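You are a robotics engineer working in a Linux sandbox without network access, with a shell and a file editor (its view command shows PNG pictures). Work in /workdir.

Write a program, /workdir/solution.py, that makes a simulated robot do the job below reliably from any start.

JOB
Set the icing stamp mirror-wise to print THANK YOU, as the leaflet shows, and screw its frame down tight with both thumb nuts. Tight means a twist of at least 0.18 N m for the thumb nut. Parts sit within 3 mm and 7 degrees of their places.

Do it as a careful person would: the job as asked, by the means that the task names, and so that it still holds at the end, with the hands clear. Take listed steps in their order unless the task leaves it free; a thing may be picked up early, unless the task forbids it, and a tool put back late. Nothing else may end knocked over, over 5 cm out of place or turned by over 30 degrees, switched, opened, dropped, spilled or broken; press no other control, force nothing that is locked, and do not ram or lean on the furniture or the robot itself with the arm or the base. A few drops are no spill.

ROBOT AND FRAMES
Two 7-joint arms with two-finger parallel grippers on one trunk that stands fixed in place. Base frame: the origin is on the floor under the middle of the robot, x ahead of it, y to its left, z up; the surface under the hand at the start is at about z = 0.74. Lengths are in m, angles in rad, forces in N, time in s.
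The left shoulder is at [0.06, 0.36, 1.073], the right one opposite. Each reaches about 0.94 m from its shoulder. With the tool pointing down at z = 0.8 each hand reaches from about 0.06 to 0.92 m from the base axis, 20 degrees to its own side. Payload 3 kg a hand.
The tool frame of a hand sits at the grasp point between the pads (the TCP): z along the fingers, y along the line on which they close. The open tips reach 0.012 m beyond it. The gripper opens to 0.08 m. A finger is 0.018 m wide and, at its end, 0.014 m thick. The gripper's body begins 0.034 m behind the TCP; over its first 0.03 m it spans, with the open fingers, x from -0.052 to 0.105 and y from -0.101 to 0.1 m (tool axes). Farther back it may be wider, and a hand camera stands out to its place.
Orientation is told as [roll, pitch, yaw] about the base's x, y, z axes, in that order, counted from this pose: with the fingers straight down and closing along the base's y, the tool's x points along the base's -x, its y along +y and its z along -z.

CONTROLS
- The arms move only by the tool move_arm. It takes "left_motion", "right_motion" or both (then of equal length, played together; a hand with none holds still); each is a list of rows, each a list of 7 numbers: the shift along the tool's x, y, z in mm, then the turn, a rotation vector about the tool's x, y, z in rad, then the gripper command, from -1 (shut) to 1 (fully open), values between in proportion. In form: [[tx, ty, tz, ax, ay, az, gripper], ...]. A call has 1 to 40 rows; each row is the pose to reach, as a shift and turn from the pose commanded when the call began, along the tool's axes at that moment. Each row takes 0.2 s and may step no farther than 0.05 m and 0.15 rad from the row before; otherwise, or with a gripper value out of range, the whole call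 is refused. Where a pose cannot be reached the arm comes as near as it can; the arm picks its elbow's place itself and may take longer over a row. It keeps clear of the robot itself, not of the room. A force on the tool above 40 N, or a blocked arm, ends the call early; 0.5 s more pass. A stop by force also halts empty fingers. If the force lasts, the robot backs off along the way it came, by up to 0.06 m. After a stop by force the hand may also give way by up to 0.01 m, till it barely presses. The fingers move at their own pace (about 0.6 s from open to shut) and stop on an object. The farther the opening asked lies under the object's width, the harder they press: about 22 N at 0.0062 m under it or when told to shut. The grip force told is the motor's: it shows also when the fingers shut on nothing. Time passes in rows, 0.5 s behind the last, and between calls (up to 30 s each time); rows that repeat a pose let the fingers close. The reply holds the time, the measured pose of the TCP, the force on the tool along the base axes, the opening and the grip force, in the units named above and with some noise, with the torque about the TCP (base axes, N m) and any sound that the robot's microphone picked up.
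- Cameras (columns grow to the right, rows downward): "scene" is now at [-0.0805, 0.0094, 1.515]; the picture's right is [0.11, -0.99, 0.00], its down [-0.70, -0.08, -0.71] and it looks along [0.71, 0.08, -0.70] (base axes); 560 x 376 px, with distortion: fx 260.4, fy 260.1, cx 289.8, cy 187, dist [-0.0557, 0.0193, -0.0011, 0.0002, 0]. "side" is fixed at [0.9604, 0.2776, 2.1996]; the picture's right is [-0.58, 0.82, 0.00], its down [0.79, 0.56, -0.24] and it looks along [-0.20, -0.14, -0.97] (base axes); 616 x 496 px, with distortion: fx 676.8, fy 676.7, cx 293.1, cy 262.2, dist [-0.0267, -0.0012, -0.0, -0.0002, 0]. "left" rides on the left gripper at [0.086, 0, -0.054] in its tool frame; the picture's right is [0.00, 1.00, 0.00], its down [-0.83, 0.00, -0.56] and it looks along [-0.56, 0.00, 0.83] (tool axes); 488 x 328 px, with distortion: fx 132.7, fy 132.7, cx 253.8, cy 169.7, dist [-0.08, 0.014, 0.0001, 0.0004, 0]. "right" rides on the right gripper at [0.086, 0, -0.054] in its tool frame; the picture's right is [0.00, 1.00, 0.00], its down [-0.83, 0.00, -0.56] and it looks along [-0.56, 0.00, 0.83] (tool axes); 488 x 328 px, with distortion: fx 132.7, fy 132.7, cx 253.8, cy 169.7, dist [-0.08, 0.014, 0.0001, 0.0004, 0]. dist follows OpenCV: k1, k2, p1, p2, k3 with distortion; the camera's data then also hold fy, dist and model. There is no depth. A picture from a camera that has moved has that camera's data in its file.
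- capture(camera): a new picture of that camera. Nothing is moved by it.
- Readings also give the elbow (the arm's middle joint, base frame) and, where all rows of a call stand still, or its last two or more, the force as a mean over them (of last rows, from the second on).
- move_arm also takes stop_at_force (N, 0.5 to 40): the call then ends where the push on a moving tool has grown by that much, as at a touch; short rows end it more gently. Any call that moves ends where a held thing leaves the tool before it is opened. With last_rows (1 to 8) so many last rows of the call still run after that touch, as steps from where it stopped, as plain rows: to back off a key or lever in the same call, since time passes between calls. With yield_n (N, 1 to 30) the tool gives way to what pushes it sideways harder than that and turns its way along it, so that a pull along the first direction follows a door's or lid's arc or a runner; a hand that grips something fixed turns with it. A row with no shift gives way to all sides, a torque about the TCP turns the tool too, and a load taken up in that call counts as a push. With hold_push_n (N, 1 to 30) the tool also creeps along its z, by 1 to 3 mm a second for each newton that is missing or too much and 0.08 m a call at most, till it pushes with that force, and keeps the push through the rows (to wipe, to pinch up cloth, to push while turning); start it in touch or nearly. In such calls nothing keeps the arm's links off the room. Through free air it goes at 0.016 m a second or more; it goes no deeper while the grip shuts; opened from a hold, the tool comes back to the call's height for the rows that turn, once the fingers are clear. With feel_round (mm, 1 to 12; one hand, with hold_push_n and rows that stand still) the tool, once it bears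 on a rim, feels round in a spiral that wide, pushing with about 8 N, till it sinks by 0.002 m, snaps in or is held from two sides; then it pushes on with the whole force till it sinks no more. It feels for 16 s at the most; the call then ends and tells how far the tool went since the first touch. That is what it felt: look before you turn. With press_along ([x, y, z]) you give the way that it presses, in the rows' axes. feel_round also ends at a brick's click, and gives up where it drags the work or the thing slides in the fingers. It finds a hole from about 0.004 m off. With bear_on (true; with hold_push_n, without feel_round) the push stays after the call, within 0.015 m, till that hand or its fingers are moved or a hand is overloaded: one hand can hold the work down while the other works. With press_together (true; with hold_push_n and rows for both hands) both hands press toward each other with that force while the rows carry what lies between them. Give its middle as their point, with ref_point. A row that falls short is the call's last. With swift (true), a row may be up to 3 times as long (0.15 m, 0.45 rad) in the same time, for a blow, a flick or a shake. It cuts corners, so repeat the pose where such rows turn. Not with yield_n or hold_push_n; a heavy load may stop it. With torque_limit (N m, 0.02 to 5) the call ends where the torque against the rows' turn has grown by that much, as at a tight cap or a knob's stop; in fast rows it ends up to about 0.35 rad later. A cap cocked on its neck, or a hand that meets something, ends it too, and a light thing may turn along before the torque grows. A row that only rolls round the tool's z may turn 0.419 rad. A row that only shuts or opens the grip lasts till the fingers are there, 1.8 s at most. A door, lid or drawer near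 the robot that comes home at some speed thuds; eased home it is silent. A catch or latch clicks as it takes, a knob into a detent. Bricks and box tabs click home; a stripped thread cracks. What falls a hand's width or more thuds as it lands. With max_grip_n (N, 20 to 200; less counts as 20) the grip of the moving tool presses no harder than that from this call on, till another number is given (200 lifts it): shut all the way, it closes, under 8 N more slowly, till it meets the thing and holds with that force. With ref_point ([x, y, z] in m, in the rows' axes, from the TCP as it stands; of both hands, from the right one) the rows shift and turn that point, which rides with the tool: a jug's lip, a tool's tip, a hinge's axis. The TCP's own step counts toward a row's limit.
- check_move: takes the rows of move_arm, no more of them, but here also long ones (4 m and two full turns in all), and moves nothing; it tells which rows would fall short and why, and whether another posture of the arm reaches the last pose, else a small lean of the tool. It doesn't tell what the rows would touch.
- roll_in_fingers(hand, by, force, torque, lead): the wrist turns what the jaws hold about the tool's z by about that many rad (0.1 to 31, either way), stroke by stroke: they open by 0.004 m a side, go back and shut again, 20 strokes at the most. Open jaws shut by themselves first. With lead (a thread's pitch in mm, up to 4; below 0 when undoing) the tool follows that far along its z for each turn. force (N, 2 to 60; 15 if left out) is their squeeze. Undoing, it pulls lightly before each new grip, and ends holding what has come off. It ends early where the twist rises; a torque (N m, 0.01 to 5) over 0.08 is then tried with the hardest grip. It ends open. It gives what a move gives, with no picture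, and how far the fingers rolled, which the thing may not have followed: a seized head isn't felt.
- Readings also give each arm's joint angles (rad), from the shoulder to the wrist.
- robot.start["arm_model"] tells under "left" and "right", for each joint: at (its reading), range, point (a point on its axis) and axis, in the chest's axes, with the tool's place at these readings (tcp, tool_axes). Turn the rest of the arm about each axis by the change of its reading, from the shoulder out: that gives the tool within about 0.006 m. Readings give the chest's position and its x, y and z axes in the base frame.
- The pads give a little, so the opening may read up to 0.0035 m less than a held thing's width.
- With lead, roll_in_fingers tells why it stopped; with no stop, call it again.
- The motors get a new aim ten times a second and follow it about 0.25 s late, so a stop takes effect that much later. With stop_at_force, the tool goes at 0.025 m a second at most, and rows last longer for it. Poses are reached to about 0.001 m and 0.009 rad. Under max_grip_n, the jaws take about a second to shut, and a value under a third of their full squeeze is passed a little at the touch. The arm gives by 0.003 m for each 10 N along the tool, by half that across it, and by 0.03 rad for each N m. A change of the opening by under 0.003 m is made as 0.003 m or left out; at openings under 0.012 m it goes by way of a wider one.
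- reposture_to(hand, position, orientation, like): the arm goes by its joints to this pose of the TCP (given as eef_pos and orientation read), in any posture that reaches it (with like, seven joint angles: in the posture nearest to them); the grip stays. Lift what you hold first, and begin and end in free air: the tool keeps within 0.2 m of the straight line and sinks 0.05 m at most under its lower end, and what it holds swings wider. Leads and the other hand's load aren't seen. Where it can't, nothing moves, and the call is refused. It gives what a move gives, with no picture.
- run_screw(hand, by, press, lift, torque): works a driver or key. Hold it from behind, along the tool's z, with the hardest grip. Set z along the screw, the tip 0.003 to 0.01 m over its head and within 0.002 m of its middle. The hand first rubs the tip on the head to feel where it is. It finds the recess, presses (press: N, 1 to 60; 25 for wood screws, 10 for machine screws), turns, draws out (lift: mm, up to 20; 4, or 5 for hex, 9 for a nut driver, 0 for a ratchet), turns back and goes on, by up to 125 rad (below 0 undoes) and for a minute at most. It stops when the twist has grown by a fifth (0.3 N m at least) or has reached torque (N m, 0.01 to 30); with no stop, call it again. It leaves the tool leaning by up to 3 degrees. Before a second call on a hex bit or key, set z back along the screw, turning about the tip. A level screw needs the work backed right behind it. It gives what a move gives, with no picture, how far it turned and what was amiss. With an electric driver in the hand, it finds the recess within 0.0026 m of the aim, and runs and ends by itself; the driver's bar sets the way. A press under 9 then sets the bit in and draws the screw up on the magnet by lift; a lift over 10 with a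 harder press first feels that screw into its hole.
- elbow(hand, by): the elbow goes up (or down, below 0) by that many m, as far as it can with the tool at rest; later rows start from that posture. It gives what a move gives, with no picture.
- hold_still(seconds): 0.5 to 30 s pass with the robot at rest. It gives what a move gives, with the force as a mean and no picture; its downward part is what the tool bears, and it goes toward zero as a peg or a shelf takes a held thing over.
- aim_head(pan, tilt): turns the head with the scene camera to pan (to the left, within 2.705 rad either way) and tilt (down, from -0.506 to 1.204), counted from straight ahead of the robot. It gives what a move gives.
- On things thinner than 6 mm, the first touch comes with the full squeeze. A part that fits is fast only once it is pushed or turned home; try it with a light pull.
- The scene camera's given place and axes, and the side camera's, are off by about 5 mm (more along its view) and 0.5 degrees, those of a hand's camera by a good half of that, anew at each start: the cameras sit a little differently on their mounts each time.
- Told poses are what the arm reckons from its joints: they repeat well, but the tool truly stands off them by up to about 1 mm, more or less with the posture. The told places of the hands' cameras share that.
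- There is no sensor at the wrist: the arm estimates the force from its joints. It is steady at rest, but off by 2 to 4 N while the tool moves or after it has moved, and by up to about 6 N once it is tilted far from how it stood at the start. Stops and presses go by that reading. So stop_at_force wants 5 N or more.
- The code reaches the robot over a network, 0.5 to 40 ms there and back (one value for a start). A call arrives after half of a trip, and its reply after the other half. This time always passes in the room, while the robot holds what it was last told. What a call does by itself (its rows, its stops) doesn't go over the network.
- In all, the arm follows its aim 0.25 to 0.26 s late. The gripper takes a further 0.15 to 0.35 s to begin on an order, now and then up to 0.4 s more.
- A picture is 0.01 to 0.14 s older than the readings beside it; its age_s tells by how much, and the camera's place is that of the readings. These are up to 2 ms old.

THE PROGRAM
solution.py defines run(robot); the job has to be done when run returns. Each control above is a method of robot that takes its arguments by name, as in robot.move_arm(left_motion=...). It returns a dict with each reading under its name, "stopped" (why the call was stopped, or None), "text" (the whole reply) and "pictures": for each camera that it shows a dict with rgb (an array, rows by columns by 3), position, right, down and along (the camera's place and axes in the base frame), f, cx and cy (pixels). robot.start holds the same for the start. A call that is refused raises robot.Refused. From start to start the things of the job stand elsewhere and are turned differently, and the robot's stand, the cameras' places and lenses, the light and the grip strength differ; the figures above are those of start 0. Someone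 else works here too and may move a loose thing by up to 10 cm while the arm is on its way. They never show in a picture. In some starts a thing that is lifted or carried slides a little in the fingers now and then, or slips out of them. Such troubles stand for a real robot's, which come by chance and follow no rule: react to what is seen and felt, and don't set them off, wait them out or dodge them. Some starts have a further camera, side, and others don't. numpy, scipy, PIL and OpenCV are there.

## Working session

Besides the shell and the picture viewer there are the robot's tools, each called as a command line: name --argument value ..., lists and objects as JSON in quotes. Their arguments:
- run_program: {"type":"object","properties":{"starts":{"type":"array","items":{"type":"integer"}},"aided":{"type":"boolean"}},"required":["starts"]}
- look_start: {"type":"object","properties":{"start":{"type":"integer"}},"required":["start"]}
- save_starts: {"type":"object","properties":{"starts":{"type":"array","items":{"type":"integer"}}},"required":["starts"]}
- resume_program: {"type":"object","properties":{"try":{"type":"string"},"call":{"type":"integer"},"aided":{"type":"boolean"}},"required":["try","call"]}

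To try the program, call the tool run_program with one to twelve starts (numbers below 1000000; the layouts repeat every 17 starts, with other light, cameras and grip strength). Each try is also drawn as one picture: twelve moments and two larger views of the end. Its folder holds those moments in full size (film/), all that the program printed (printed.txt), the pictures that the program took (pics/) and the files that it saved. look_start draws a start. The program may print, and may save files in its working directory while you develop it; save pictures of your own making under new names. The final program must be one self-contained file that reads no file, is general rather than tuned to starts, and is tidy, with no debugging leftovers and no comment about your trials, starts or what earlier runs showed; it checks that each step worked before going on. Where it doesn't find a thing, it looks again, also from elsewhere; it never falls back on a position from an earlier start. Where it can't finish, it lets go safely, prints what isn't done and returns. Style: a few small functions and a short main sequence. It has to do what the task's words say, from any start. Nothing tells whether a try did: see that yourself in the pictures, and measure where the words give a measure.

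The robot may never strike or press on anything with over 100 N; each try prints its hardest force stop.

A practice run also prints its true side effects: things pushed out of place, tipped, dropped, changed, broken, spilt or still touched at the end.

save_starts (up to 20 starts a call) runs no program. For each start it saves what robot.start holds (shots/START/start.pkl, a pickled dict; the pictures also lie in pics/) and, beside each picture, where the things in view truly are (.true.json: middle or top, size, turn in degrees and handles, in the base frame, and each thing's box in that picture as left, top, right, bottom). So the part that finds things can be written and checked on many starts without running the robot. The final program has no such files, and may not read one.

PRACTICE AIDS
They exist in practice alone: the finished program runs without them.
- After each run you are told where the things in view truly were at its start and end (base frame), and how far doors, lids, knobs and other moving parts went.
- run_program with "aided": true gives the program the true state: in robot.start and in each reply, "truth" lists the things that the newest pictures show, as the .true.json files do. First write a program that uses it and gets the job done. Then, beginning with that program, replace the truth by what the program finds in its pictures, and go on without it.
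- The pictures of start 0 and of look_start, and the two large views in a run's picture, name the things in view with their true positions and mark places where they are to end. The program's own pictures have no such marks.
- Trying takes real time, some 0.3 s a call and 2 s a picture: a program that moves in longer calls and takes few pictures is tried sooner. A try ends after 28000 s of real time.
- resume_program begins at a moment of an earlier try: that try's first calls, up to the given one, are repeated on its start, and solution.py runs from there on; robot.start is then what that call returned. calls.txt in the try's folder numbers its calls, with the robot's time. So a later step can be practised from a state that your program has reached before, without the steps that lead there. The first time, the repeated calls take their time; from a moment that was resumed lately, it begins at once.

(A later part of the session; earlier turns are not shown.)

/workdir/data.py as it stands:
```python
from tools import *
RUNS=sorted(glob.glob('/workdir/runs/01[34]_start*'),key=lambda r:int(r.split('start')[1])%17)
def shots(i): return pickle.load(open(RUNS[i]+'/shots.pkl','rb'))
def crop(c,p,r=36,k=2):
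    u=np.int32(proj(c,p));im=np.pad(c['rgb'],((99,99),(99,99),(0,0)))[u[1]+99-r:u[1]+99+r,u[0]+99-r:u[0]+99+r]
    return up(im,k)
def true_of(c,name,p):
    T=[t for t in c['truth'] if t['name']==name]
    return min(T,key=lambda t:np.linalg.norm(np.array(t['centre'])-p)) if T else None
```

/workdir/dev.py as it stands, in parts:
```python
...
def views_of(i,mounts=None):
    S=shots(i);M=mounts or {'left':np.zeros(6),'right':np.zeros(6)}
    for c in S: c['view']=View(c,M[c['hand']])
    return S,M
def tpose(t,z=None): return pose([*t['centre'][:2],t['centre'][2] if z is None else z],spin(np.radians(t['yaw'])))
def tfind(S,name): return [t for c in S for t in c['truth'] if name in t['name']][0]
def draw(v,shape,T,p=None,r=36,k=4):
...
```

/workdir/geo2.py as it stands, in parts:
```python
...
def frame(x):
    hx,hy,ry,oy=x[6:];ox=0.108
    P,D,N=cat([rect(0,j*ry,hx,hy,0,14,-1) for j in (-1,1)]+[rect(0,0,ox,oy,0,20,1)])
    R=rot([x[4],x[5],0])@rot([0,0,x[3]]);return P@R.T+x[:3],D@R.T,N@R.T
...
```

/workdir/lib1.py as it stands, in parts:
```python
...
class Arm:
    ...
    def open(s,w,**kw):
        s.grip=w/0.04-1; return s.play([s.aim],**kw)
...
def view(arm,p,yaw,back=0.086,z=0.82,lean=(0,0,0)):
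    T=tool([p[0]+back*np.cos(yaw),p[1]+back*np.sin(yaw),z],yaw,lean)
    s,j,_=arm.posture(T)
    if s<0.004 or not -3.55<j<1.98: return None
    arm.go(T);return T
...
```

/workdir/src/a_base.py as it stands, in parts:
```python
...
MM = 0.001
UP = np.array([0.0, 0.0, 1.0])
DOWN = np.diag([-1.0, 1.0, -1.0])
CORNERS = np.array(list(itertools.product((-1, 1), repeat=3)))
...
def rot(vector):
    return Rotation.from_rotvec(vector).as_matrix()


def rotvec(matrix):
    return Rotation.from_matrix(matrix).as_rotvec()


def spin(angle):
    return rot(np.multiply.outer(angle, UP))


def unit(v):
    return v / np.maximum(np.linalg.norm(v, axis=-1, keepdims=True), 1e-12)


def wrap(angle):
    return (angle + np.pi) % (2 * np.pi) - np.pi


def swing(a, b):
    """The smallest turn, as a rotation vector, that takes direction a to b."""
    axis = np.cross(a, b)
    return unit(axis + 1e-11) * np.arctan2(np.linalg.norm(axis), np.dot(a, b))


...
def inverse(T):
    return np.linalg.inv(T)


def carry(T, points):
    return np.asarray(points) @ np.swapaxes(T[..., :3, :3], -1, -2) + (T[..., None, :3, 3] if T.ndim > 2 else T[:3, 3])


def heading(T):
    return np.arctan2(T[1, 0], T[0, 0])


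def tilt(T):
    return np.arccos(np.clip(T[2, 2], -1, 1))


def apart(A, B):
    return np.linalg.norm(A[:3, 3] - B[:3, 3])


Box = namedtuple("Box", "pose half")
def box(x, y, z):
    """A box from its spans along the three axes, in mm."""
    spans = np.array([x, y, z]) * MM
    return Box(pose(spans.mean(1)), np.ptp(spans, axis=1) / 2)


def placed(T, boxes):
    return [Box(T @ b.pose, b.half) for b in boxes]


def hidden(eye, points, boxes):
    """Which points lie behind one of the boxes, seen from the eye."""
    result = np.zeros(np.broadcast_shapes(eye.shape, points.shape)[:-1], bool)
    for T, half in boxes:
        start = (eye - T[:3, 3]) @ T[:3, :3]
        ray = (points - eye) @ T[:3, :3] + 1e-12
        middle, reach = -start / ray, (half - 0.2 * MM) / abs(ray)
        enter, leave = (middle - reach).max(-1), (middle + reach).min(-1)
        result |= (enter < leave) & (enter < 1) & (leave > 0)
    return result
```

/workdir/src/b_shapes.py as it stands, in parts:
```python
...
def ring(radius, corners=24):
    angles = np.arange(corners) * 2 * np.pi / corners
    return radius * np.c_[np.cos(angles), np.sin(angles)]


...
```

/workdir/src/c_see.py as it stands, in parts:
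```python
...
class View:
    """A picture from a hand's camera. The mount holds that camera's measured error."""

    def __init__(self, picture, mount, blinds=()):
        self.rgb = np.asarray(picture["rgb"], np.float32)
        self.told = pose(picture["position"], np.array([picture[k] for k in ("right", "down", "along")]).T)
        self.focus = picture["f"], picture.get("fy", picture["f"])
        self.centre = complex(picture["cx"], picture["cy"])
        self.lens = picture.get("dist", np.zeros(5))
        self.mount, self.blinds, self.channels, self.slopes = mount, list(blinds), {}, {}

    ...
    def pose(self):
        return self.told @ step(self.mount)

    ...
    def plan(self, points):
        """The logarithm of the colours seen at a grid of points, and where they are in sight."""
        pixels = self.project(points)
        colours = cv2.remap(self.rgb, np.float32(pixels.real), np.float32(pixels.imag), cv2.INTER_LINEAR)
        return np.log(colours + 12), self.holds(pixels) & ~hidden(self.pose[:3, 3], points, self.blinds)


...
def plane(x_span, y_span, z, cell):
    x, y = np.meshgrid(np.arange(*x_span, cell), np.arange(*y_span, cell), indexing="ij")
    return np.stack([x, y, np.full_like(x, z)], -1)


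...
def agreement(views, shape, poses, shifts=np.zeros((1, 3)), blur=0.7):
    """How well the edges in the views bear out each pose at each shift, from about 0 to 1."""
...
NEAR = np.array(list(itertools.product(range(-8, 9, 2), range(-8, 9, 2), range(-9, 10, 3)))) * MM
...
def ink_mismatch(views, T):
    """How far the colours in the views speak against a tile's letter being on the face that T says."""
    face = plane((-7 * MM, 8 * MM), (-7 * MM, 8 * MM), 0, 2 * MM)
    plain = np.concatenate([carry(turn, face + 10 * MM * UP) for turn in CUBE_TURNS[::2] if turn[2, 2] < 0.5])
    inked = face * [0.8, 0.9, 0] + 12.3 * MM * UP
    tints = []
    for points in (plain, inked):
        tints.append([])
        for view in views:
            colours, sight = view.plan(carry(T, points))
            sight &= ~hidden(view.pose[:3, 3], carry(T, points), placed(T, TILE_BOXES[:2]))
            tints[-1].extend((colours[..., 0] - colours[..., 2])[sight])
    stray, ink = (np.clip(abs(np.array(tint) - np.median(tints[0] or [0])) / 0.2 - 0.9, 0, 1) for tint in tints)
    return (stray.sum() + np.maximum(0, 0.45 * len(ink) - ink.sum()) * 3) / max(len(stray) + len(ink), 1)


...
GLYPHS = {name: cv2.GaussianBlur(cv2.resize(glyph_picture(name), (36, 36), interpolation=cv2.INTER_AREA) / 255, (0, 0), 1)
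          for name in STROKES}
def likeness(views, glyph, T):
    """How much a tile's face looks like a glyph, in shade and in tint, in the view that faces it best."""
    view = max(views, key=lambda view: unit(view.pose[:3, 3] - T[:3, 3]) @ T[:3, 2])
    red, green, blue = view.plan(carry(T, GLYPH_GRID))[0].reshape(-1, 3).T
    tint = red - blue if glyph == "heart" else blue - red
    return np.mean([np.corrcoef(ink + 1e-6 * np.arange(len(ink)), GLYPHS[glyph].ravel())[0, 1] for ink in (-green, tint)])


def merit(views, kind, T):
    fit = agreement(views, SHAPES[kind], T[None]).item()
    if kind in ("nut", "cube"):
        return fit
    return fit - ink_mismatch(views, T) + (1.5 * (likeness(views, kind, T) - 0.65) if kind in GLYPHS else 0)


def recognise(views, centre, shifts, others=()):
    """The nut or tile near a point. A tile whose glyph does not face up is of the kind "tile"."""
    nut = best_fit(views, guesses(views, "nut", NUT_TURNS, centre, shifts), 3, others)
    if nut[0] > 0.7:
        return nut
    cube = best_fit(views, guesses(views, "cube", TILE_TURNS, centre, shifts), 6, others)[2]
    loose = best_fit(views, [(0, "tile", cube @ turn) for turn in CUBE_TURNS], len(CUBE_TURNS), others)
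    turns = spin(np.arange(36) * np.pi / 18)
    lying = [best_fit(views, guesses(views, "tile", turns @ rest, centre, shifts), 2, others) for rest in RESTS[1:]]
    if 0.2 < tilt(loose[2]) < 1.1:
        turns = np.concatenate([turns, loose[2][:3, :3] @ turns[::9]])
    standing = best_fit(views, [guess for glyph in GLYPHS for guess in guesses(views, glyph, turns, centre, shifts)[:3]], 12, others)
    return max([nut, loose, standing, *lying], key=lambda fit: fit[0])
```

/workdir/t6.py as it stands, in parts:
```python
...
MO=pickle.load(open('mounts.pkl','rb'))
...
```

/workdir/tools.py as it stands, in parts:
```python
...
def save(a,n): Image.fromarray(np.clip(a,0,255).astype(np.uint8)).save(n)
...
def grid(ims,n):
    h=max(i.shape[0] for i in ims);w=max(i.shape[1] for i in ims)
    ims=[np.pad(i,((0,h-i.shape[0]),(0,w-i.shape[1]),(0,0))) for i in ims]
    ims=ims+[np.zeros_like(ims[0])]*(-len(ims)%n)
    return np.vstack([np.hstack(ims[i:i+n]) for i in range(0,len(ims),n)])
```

```bash
cd /workdir; python - <<'E'
s=open('src/c_see.py').read()
a=s.index('def merit');b=s.index('def recognise')
s=s[:a]+'''def yellowness(views, T):
    """How yellow the views are where a nut would be, from 0 to 1."""
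    body = carry(T, np.c_[ring(9 * MM, 12), np.zeros(12)])[None]
    return np.clip(2 * np.median([view.plan(body)[0] @ YELLOW for view in views]) - 0.8, 0, 1)


def merit(views, kind, T):
    fit = agreement(views, SHAPES[kind], T[None]).item()
    if kind == "cube":
        return fit
    if kind == "nut":
        return fit * yellowness(views, T)
    return fit - ink_mismatch(views, T) + (1.5 * (likeness(views, kind, T) - 0.65) if kind in GLYPHS else 0)


'''+s[b:]
s=s.replace('/ 0.2 - 0.9, 0, 1)','/ 0.2 - 0.6, 0, 1)').replace('if nut[0] > 0.7:','if nut[0] > 0.55:')
open('src/c_see.py','w').write(s)
E
cat > t2.py <<'E'
from t6 import *
def one(i):
    S,M=views_of(i,MO[i]);g={};out=[];R=[];rng=np.random.default_rng(i)
    others=placed(tpose(tfind(S,'block'),BLOCK_TOP),BLOCK_BOXES)
    for c in S:
        if isinstance(c['tag'],tuple): g.setdefault(c['tag'],[]).append(c)
    for k,C in g.items():
        ts=[true_of(c,*k) for c in C]
        if any(t is None or tuple(t['centre'])!=k[1] for t in ts): continue
        t=ts[0];V=[c['view'] for c in C];t0=time.time()
        if 'odd' in sys.argv and not t['tilt']: continue
        sc,gl,T=recognise(V,np.r_[np.array(k[1][:2])+rng.uniform(-.005,.005,2),0.757],NEAR,others)
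        e=(carry(T,[0,0,0.00175*(gl!='nut')])-k[1])*1e3;dt=np.degrees(tilt(T))-t['tilt'];dy=np.degrees(wrap(heading(T)-np.radians(t['yaw'])))
        name=k[0].split()[-2].upper().replace('HEART','heart').replace('THUMB','nut')
        ok=gl=='tile' if t['tilt']>60 else (gl==name and (name=='nut' or abs(dy)<4 or (name in 'HON' and abs(dy)>176)))
        R.append((3 if name=='nut' else int(t['tilt']>0)+int(t['tilt']>60),sc,np.linalg.norm(e[:2]),e[2],abs(dt),time.time()-t0))
        if not ok or np.linalg.norm(e)>2.5 or abs(dt)>8 or sc<0.5:
            print(i,name,t['tilt'],'ok' if ok else 'BAD',gl,round(sc,2),e.round(1),round(dt,1),round(dy),flush=True)
            out.append(grid([draw(v,SHAPES[gl],T,k[1],r=30,k=3) for v in V],4))
    return R,out
res=Pool(2).map(one,range(17),1);R=np.array(sum([r[0] for r in res],[]));out=sum([r[1] for r in res],[])
for k in (0,1,2,3):
    if sum(R[:,0]==k): print(k,sum(R[:,0]==k));print(np.percentile(R[R[:,0]==k,1:],[0,5,50,95,100],axis=0))
if out: save(grid(out[:16],2),'v/a.png')
E
export OMP_NUM_THREADS=1 OPENBLAS_NUM_THREADS=1; nohup sh -c 'python t2.py > t2.out 2>&1; python t7.py > t7.out 2>&1' >/dev/null 2>&1 &
echo started
```

```text
started
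```

```bash
cd /workdir; python - <<'E'
s=open('src/a_base.py').read()
a=s.index('def hidden')
s=s[:a]+'''def corners_of(boxes):
    return np.concatenate([carry(T, CORNERS * half) for T, half in boxes])


def crossing(solid, start, ray, margin):
    """At which multiples of their length rays enter and leave a box."""
    T, half = solid
    start, ray = (start - T[:3, 3]) @ T[:3, :3], ray @ T[:3, :3] + 1e-12
    middle, reach = -start / ray, (half + margin) / abs(ray)
    return (middle - reach).max(-1), (middle + reach).min(-1)


def hidden(eye, points, boxes):
    """Which points lie behind one of the boxes, seen from the eye."""
    result = np.zeros(np.broadcast_shapes(eye.shape, points.shape)[:-1], bool)
    for solid in boxes:
        enter, leave = crossing(solid, eye, points - eye, -0.2 * MM)
        result |= (enter < leave) & (enter < 1) & (leave > 0)
    return result
'''
s=s.replace('''def heading(T):''','''def moved(T, shift):
    return pose(shift) @ T


def heading(T):''')
s=s.replace('return np.asarray(points) @ np.swapaxes','return np.asarray(points) @ np.swapaxes')
open('src/a_base.py','w').write(s)
s=open('src/c_see.py').read()
s=s.replace('def __init__(self, picture, mount, blinds=()):','def __init__(self, picture, position, mount, blinds):').replace('self.told = pose(picture["position"], ','self.told = pose(position, ').replace('mount, list(blinds), {}, {}','mount, blinds, {}, {}')
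open('src/c_see.py','w').write(s)
s=open('dev.py').read()
s=s.replace("View(c,M[c['hand']])","View(c,c['position'],M[c['hand']],[])")
open('dev.py','w').write(s)
E
cat > src/d_move.py <<'E'


# ---------------------------------------------------------------- moving

CRUISE = 0.835  # With the grasp point this high, a hand and its load clear everything on the table.

# A shut hand in its tool frame.
FINGER = [box((-9.5, 9.5), (0, 14.5), (-8, 12.3)), box((-9.5, 9.5), (0, 27), (-40, -8))]
FINGERS = FINGER + placed(pose(rotation=spin(np.pi)), FINGER)
PALM = [box((-35, 35), (-102, 102), (-70, -34)), box((-54, -35), (-60, 60), (-80, -44))]
CAMERA = [box((35, 106), (-40, 40), (-85, -49))]
HAND_CORNERS = corners_of(FINGERS + PALM + CAMERA)


class Trouble(Exception):
    """A step did not work out."""


def tool(position, yaw=0.0, lean=(0, 0, 0)):
    return pose(position, rot(lean) @ spin(yaw) @ DOWN)


def lean_and_yaw(T):
    lean = swing(-UP, T[:3, 2])
    return lean, heading(rot(-lean) @ T[:3, :3] @ DOWN)


def raised(T, height=CRUISE):
    """Tool poses, lifted to where the whole hand is clear of the things on the table."""
    lowest = carry(T, HAND_CORNERS)[..., 2].min(-1)
    lift = np.maximum(np.maximum(height - T[..., 2, 3], 0.806 - lowest), 0)
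    return moved(T, np.multiply.outer(lift, UP))


class Arm:
    """One arm with its gripper and camera."""

    def __init__(self, robot, name):
        self.robot, self.name, self.side = robot, name, 1 if name == "left" else -1
        self.readings = robot.start
        self.shoulder = np.add(robot.start["chest position"], robot.start["arm_model"][name]["point"][1])
        self.eye = carry(inverse(self.at), robot.start["pictures"][name]["position"])
        self.home = tool([0.42, 0.4 * self.side, 1.08])
        self.aim, self.opening, self.mount = self.at, 0.08, np.zeros(6)

    def read(self, what):
        return self.readings[f"{self.name}_{what}"]

    @property
    def at(self):
        return pose(self.read("eef_pos"), Rotation.from_euler("xyz", self.read("orientation")).as_matrix() @ DOWN)

    def posture(self, T):
        """The wrist's centre and the last joint's angle at tool poses."""
        x, z = T[..., :3, 0], T[..., :3, 2]
        flange = T[..., :3, 3] - 0.207 * z
        offset = unit(np.cross(np.cross(z, flange - self.shoulder), z))
        roll = self.side * np.arctan2((z * np.cross(offset, x)).sum(-1), -(offset * x).sum(-1))
        return flange - 0.088 * offset, wrap(roll + np.pi / 4) - np.pi / 4

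    def overreach(self, T):
        return np.maximum(np.linalg.norm(self.posture(T)[0] - self.shoulder, axis=-1) - 0.715, 0)

    def strain(self, T):
        """How far, in about mm, tool poses lie beyond what the arm can do."""
        wrist, roll = self.posture(T)
        twisted = abs(roll + np.pi / 4) - 2.74 + 0.3 * np.hypot(T[..., 0, 2], T[..., 1, 2])
        return (self.overreach(T) + np.maximum(0.865 - wrist[..., 2], 0)) / MM + 100 * np.maximum(twisted, 0)

    def path(self, T):
        """Even steps to a pose, turning the way that the last joint allows."""
        (lean, yaw), (end_lean, end_yaw) = lean_and_yaw(self.aim), lean_and_yaw(T)
        joint = self.read("joint angles")[6]
        roll = self.side * (self.posture(T)[1] - joint - wrap(self.posture(self.aim)[1] - joint))
        turn, shift = roll + wrap(end_yaw - yaw - roll), T[:3, 3] - self.aim[:3, 3]
        count = 1 + int(max(np.linalg.norm(shift) / 0.035, np.hypot(np.linalg.norm(end_lean - lean), turn) / 0.125))
        share = np.arange(1, count + 1)[:, None] / count
        return tool(self.aim[:3, 3] + share * shift, yaw + share[:, 0] * turn, lean + share * (end_lean - lean))

    def play(self, poses, **options):
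        """Moves through poses and tells whether it got to the last."""
        for first in range(0, len(poses), 22):
            steps = inverse(self.aim) @ poses[first:first + 22]
            rows = np.c_[steps[:, :3, 3] / MM, rotvec(steps[:, :3, :3]), np.full(len(steps), self.opening / 0.04 - 1)]
            self.readings = self.robot.move_arm(**{f"{self.name}_motion": rows.tolist()}, **options)
            self.aim = self.aim @ steps[-1]
            if self.readings["stopped"] or apart(self.aim, self.at) > 0.008:
                self.aim = self.at
                return False
        return True

    def go(self, T, **options):
        return self.play(self.path(T), **options)

    def grip(self, opening):
        self.opening = opening
        self.play(self.aim[None])

    def rise(self):
        if self.aim[2, 3] < CRUISE - 0.015 and not self.go(raised(self.aim)):
            raise Trouble(f"the {self.name} hand was stopped as it rose: {self.readings['stopped']}")

    def travel(self, T):
        """Rises, goes across to a pose in free air and comes to rest there."""
        self.rise()
        poses = raised(self.path(T), 0)
        inward = unit((self.shoulder - poses[:, :3, 3]) * [1, 1, 0])
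        poses[:-1, :3, 3] += (inward * self.overreach(poses)[:, None])[:-1]
        if not self.play(np.concatenate([poses, poses[[-1, -1]]])):
            raise Trouble(f"the {self.name} hand did not get to its place: {self.readings['stopped']}")
        if apart(self.aim, self.at) > 2 * MM:
            self.settle(poses[-1], 2 * MM)

    def settle(self, T, tolerance=0.35 * MM):
        """Goes the short way to a pose and makes up for the arm's small misses."""
        self.go(T)
        for _ in range(3):
            if apart(T, self.at) > tolerance:
                self.aim = self.at
                self.go(T)

    def park(self):
        if apart(self.aim, self.home) > 0.02:
            self.travel(self.home)

    def look(self):
        picture = self.robot.capture(camera=self.name)["pictures"][self.name]
        fingers = [Box(moved(T, [0, np.sign(T[1, 3]) * self.read("width") / 2, 0]), half) for T, half in FINGERS]
        return View(picture, carry(self.at, self.eye), self.mount, placed(self.at, fingers + PALM))

    def look_at(self, point, yaw, beyond, height):
        """A view from about the pose that has the grasp point a little beyond a point."""
        turn, ease = (grid.ravel() for grid in np.meshgrid(np.arange(-2, 3) * 0.25, np.arange(20)))
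        spots = [*point[:2], height] + beyond * spin(yaw + turn)[:, :, 0]
        outward = unit((spots - self.shoulder) * [1, 1, 0]) * ease[:, None]
        poses = raised(tool(spots - 0.004 * outward, yaw + turn, 0.03 * np.cross(outward, UP)), 0)
        self.opening = 0.08
        self.travel(poses[np.argmin(10 * self.strain(poses) + ease + 20 * abs(turn))])
        return self.look()

    def look_round(self, point, stations, height):
        """Views of a point from several sides, each given by its turn from the arm's direction and the way beyond."""
        radial = np.arctan2(*(point - self.shoulder)[1::-1])
        nearer = self.read("joint angles")[6] > -1.5
        return [self.look_at(point, radial - self.side * turn, beyond, height)
                for turn, beyond in (stations if nearer else stations[::-1])]
E
cat > src/e_plan.py <<'E'


# ---------------------------------------------------------------- planning a pick and a place

class Relief:
    """The height of everything on the table, with a small margin, as a map."""
    CELL, MARGIN = 1.5 * MM, 1.8 * MM
    GRID = plane((0.3, 1.15), (-0.75, 0.75), 2.0, CELL)

    def __init__(self, boxes):
        self.height = np.full(self.GRID.shape[:2], TABLE + self.MARGIN)
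        for solid in boxes:
            window = tuple(slice(max(cells.min() - 3, 0), cells.max() + 4) for cells in self.cells(corners_of([solid])))
            enter, leave = crossing(solid, self.GRID[window], -UP, self.MARGIN)
            self.height[window] = np.maximum(self.height[window], np.where(enter < leave, 2.0 - enter, 0))

    def cells(self, points):
        return tuple(np.clip(np.int32((points[..., k] - self.GRID[0, 0, k]) / self.CELL + 0.5), 0, size - 1)
                     for k, size in enumerate(self.GRID.shape[:2]))

    def clash(self, tools, openings):
        """The cost of how deep hands at these poses reach into something."""
        points = np.float32(HAND_POINTS + np.multiply.outer(openings, HAND_SPREAD))
        points = carry(np.float32(tools), points)
        depth = np.maximum((self.height[self.cells(points)] - points[..., 2]).max(-1), 0) / MM
        return 2 * depth + 0.5 * depth ** 2

    def free_spots(self):
        """Points on the board, and how much room there is round each."""
        bare = abs(self.height - BOARD_TOP - self.MARGIN) < MM
        room = cv2.distanceTransform(np.uint8(bare), cv2.DIST_L2, 5)[::8, ::8] * self.CELL
        return self.GRID[::8, ::8][room > 0.018] * [1, 1, 0] + BOARD_TOP * UP, room[room > 0.018]


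def skin(solid, spacing):
    """Points on the faces of a box."""
    T, half = solid
    points = np.array(list(itertools.product(*(np.linspace(-1, 1, 2 + int(2 * size / spacing)) for size in half))))
    return carry(T, points[abs(points).max(1) == 1] * half)


FINGER_SKINS = [skin(solid, spacing) for solid, spacing in zip(FINGERS, (5 * MM, 9 * MM) * 2)]
HAND_POINTS = np.concatenate(FINGER_SKINS + [skin(solid, 17 * MM) for solid in PALM + CAMERA])
HAND_SPREAD = np.zeros_like(HAND_POINTS)
HAND_SPREAD[:sum(map(len, FINGER_SKINS)), 1] = np.repeat([0.5, 0.5, -0.5, -0.5], list(map(len, FINGER_SKINS)))
PAD = np.array(list(itertools.product(np.linspace(-9, 9, 5), [0], np.linspace(-12, 12, 7)))) * MM
LEANS = np.radians(np.arange(-32, 49, 8))  # About the closing line; the camera goes up with them.

# How a small thing is handled: how far beyond the grasp point its middle lies when it is fitted, its widths
# along its axes, and the faces on which it can lie, each with the regrasps that it then still takes.
Handling = namedtuple("Handling", "depth widths faces regrasps")
TILE_HANDLING = Handling(10 * MM, np.array([20, 20, 23.5]) * MM,
                         np.array([UP, (1, 0, 0), (-1, 0, 0), (0, 0.98, -0.19), (0, -0.98, -0.19), -UP]), np.r_[0, 1, 1, 1, 1, 2])
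NUT_HANDLING = Handling(9 * MM, np.array([26.8, 26.8, 11]) * MM, np.array([UP, -UP]), np.r_[0, 0])

Grasps = namedtuple("Grasps", "tool held opening width cost")
Plan = namedtuple("Plan", "cost arm grasp release")


class Thing:
    """A loose tile or nut as it was last seen."""

    def __init__(self, merit, kind, T):
        self.merit, self.kind, self.pose = merit, kind, T

    @property
    def handling(self):
        return NUT_HANDLING if self.kind == "nut" else TILE_HANDLING

    @property
    def fitting_holds(self):
        """The two poses in the tool frame in which it can be fitted."""
        return pose(self.handling.depth * UP, DOWN @ spin([0, np.pi]))


def squared(thing, yaw):
    """How pads that close at a yaw square a thing up: by what angle, to what attitude, and along which of its axes."""
    closing, axes = spin(yaw)[:, 1], thing.pose[:3, :3]
    if thing.kind == "nut":
        z = axes[:, 2] * np.copysign(1, axes[2, 2])
        x = unit(np.cross(closing, z) + 1e-9)
        axes = np.c_[x, np.cross(z, x), z]
    k = np.argmax(abs(closing @ axes))
    turn = swing(axes[:, k] * np.sign(closing @ axes[:, k]), closing)
    return np.linalg.norm(turn), rot(turn) @ axes, k


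def grasps_of(thing, relief):
    """The ways of taking a thing from above with the closing line level, each with its cost."""
    T, handling = thing.pose, thing.handling
    level = T[:3, np.argmin(abs(T[2, :2]))] if thing.kind != "nut" or tilt(T) < 0.1 else np.cross(T[:3, 2], UP)
    lean, depth, shift, spare = (grid.ravel() for grid in np.meshgrid(
        LEANS, handling.depth + np.arange(-6, 7, 3) * MM, np.array([-5, 0, 5]) * MM, np.array([8, 13, 19]) * MM))
    found = []
    for yaw in np.arctan2(level[1], level[0]) + np.arange(32) * np.pi / 16:
        skew, axes, k = squared(thing, yaw)
        if skew > 0.5:
            continue
        tools = tool(T[:3, 3], yaw, np.outer(lean, spin(yaw)[:, 1])) @ pose(np.c_[shift, 0 * shift, -depth])
        held = inverse(tools) @ pose(T[:3, 3], axes)
        pad = carry(inverse(held), PAD)
        touch = (abs(pad) < handling.widths / 2).all(-1).mean(-1)
        on_flange = (thing.kind != "nut" and k == 1) * (pad[..., 2].min(-1) < -5 * MM)
        opening = handling.widths[k] + spare
        cost = 25 * skew ** 2 + abs(lean) + 3 * (k == 2) + 15 * on_flange - 0.1 * spare / MM + 2
        cost += 6 * (1 - touch) + 150 * np.maximum(0.17 - touch, 0) + relief.clash(tools, opening)
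        found.append((tools, held, opening, np.full(len(cost), handling.widths[k]), cost))
    grasps = Grasps(*map(np.concatenate, zip(*found)))
    return Grasps(*(column[grasps.cost < grasps.cost.min() + 60] for column in grasps))


def fitting_strain(arm, held, goals):
    return np.min([arm.strain(goal @ inverse(held)) for goal in goals], axis=0)


def plan_fitting(thing, grasps, goals, arms):
    """The best way of taking a thing straight to its place."""
    fits = np.min([abs(grasps.held - held).max((1, 2)) for held in thing.fitting_holds], axis=0) < 1e-4
    costs = np.array([grasps.cost + 1e3 * ~fits + 10 * (arm.strain(grasps.tool) + fitting_strain(arm, grasps.held, goals))
                      + 0.5 * rank for rank, arm in enumerate(arms)])
    a, g = np.unravel_index(costs.argmin(), costs.shape)
    return Plan(costs[a, g], arms[a], Grasps(*(column[g] for column in grasps)), None)


def best_spot(thing, relief, arm, release, grasp, goals, fitters):
    """Where on the board to let go of a thing, so that it is easily taken to its place from there."""
    spots, room = relief.free_spots()
    index, yaw = (grid.ravel() for grid in np.meshgrid(np.arange(len(spots)), np.arange(16) * np.pi / 8))
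    stands, lying = pose(spots[index], spin(yaw)), release @ grasp.held
    upright = stands @ pose(lying[2, 3] * UP, rot(swing(lying[:3, 2], UP)) @ lying[:3, :3])
    onward = np.min([fitter.strain(upright @ inverse(held)) + fitting_strain(fitter, held, goals)
                     + 0.1 * np.linalg.norm(spots[index] - fitter.shoulder, axis=1)
                     for fitter in fitters for held in thing.fitting_holds], axis=0)
    tools = stands @ moved(release, -lying[:3, 3] * [1, 1, 0])
    cost = 10 * arm.strain(tools) + onward + 0.02 * (np.maximum(0.05 - room[index], 0) / MM) ** 2
    short = np.argsort(cost + np.random.uniform(0, 3, len(cost)))[:1200]
    cost = cost[short] + relief.clash(tools[short], np.full(len(short), grasp.width + 16 * MM))
    return cost.min(), tools[short[cost.argmin()]]


def plan_regrasp(thing, grasps, relief, goals, arms, fitters):
    """The best way of putting a thing down on the board, turned toward upright and in easy reach."""
    best = Plan(np.inf, None, None, None)
    choices = []
    for lean, (rank, arm) in itertools.product(LEANS, enumerate(arms)):
        release = tool([0, 0, 0], 0, [0, lean, 0])
        lying = release @ grasps.held
        angles = np.arccos(np.clip(lying[:, 2, :3] @ thing.handling.faces.T, -1, 1))
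        landing = (15 * thing.handling.regrasps + 8 * angles + 200 * np.maximum(angles - 0.56, 0)).min(1)
        foot = -carry(lying, corners_of(SHAPES[thing.kind].boxes))[..., 2].min(1)
        height = np.maximum(foot, 2.2 * MM - carry(release, HAND_CORNERS)[:, 2].min())
        cost = grasps.cost + 10 * arm.strain(grasps.tool) + landing + abs(lean) + (height - foot) / MM + 0.5 * rank + 12
        g = cost.argmin()
        choices.append((cost[g], arm, Grasps(*(column[g] for column in grasps)), moved(release, height[g] * UP)))
    for cost, arm, grasp, release in sorted(choices, key=lambda choice: choice[0]):
        if cost < best.cost:
            extra, release = best_spot(thing, relief, arm, release, grasp, goals, fitters)
            best = min(best, Plan(cost + extra, arm, grasp, release), key=lambda plan: plan.cost)
    return best
E
cat t2.out t7.out
```

```text
1 N 0 ok N 0.94 [-1.8 -1.2 -1.6] 0.6 1
1 A 102 ok tile 0.58 [-3.4 -1.4 -2.4] 75.1 179
4 A 90 ok tile 0.77 [0.7 1.8 3.1] -2.5 8
7 T 102 ok tile 0.59 [-4.2  1.  -2.3] 66.4 -178
9 N 102 ok tile 0.59 [-3.   1.5 -1.6] 73.8 1
12 H 102 ok tile 0.57 [-0.5 -2.2  2.1] -1.0 0
12 A 0 ok A 0.97 [ 0.5 -1.2  3. ] 1.7 0
0 17 53 [(0.45, 'N', 0, 'N', 0, 12), (0.49, 'tile', 1, 'T', 0, 11)] [(0.64, 'nut', [0.54, 0.02, 0.76]), (0.3, 'nut', [0.84, -0.19, 0.76])] WRONG [(0.65, 'nut', 0, 'K', 0, 5), (0.73, 'nut', 2, 'heart', 0, 4), (0.63, 'nut', 1, 'O', 0, 7)]
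1 20 69 [(0.58, 'N', 1, 'N', 0, 11), (0.58, 'tile', 1, 'tile', 102, 10)] [(0.39, 'nut', [0.88, -0.33, 0.76]), (0.33, 'nut', [0.53, -0.33, 0.76])] WRONG []
2 21 65 [(0.62, 'U', 0, 'U', 0, 11), (0.63, 'nut', 2, 'Y', 0, 10)] [(0.84, 'nut', [0.73, 0.42, 0.76]), (0.5, 'nut', [0.8, 0.22, 0.76])] WRONG [(0.84, 'nut', 36, 'T', 0, 6), (0.64, 'nut', 1, 'H', 0, 9)]
3 18 61 [(0.47, 'U', 1, 'U', 0, 12), (0.5, 'tile', 2, 'tile', 90, 11)] [(0.51, 'nut', [0.8, -0.06, 0.75]), (0.44, 'nut', [0.57, 0.35, 0.76])] WRONG []
```

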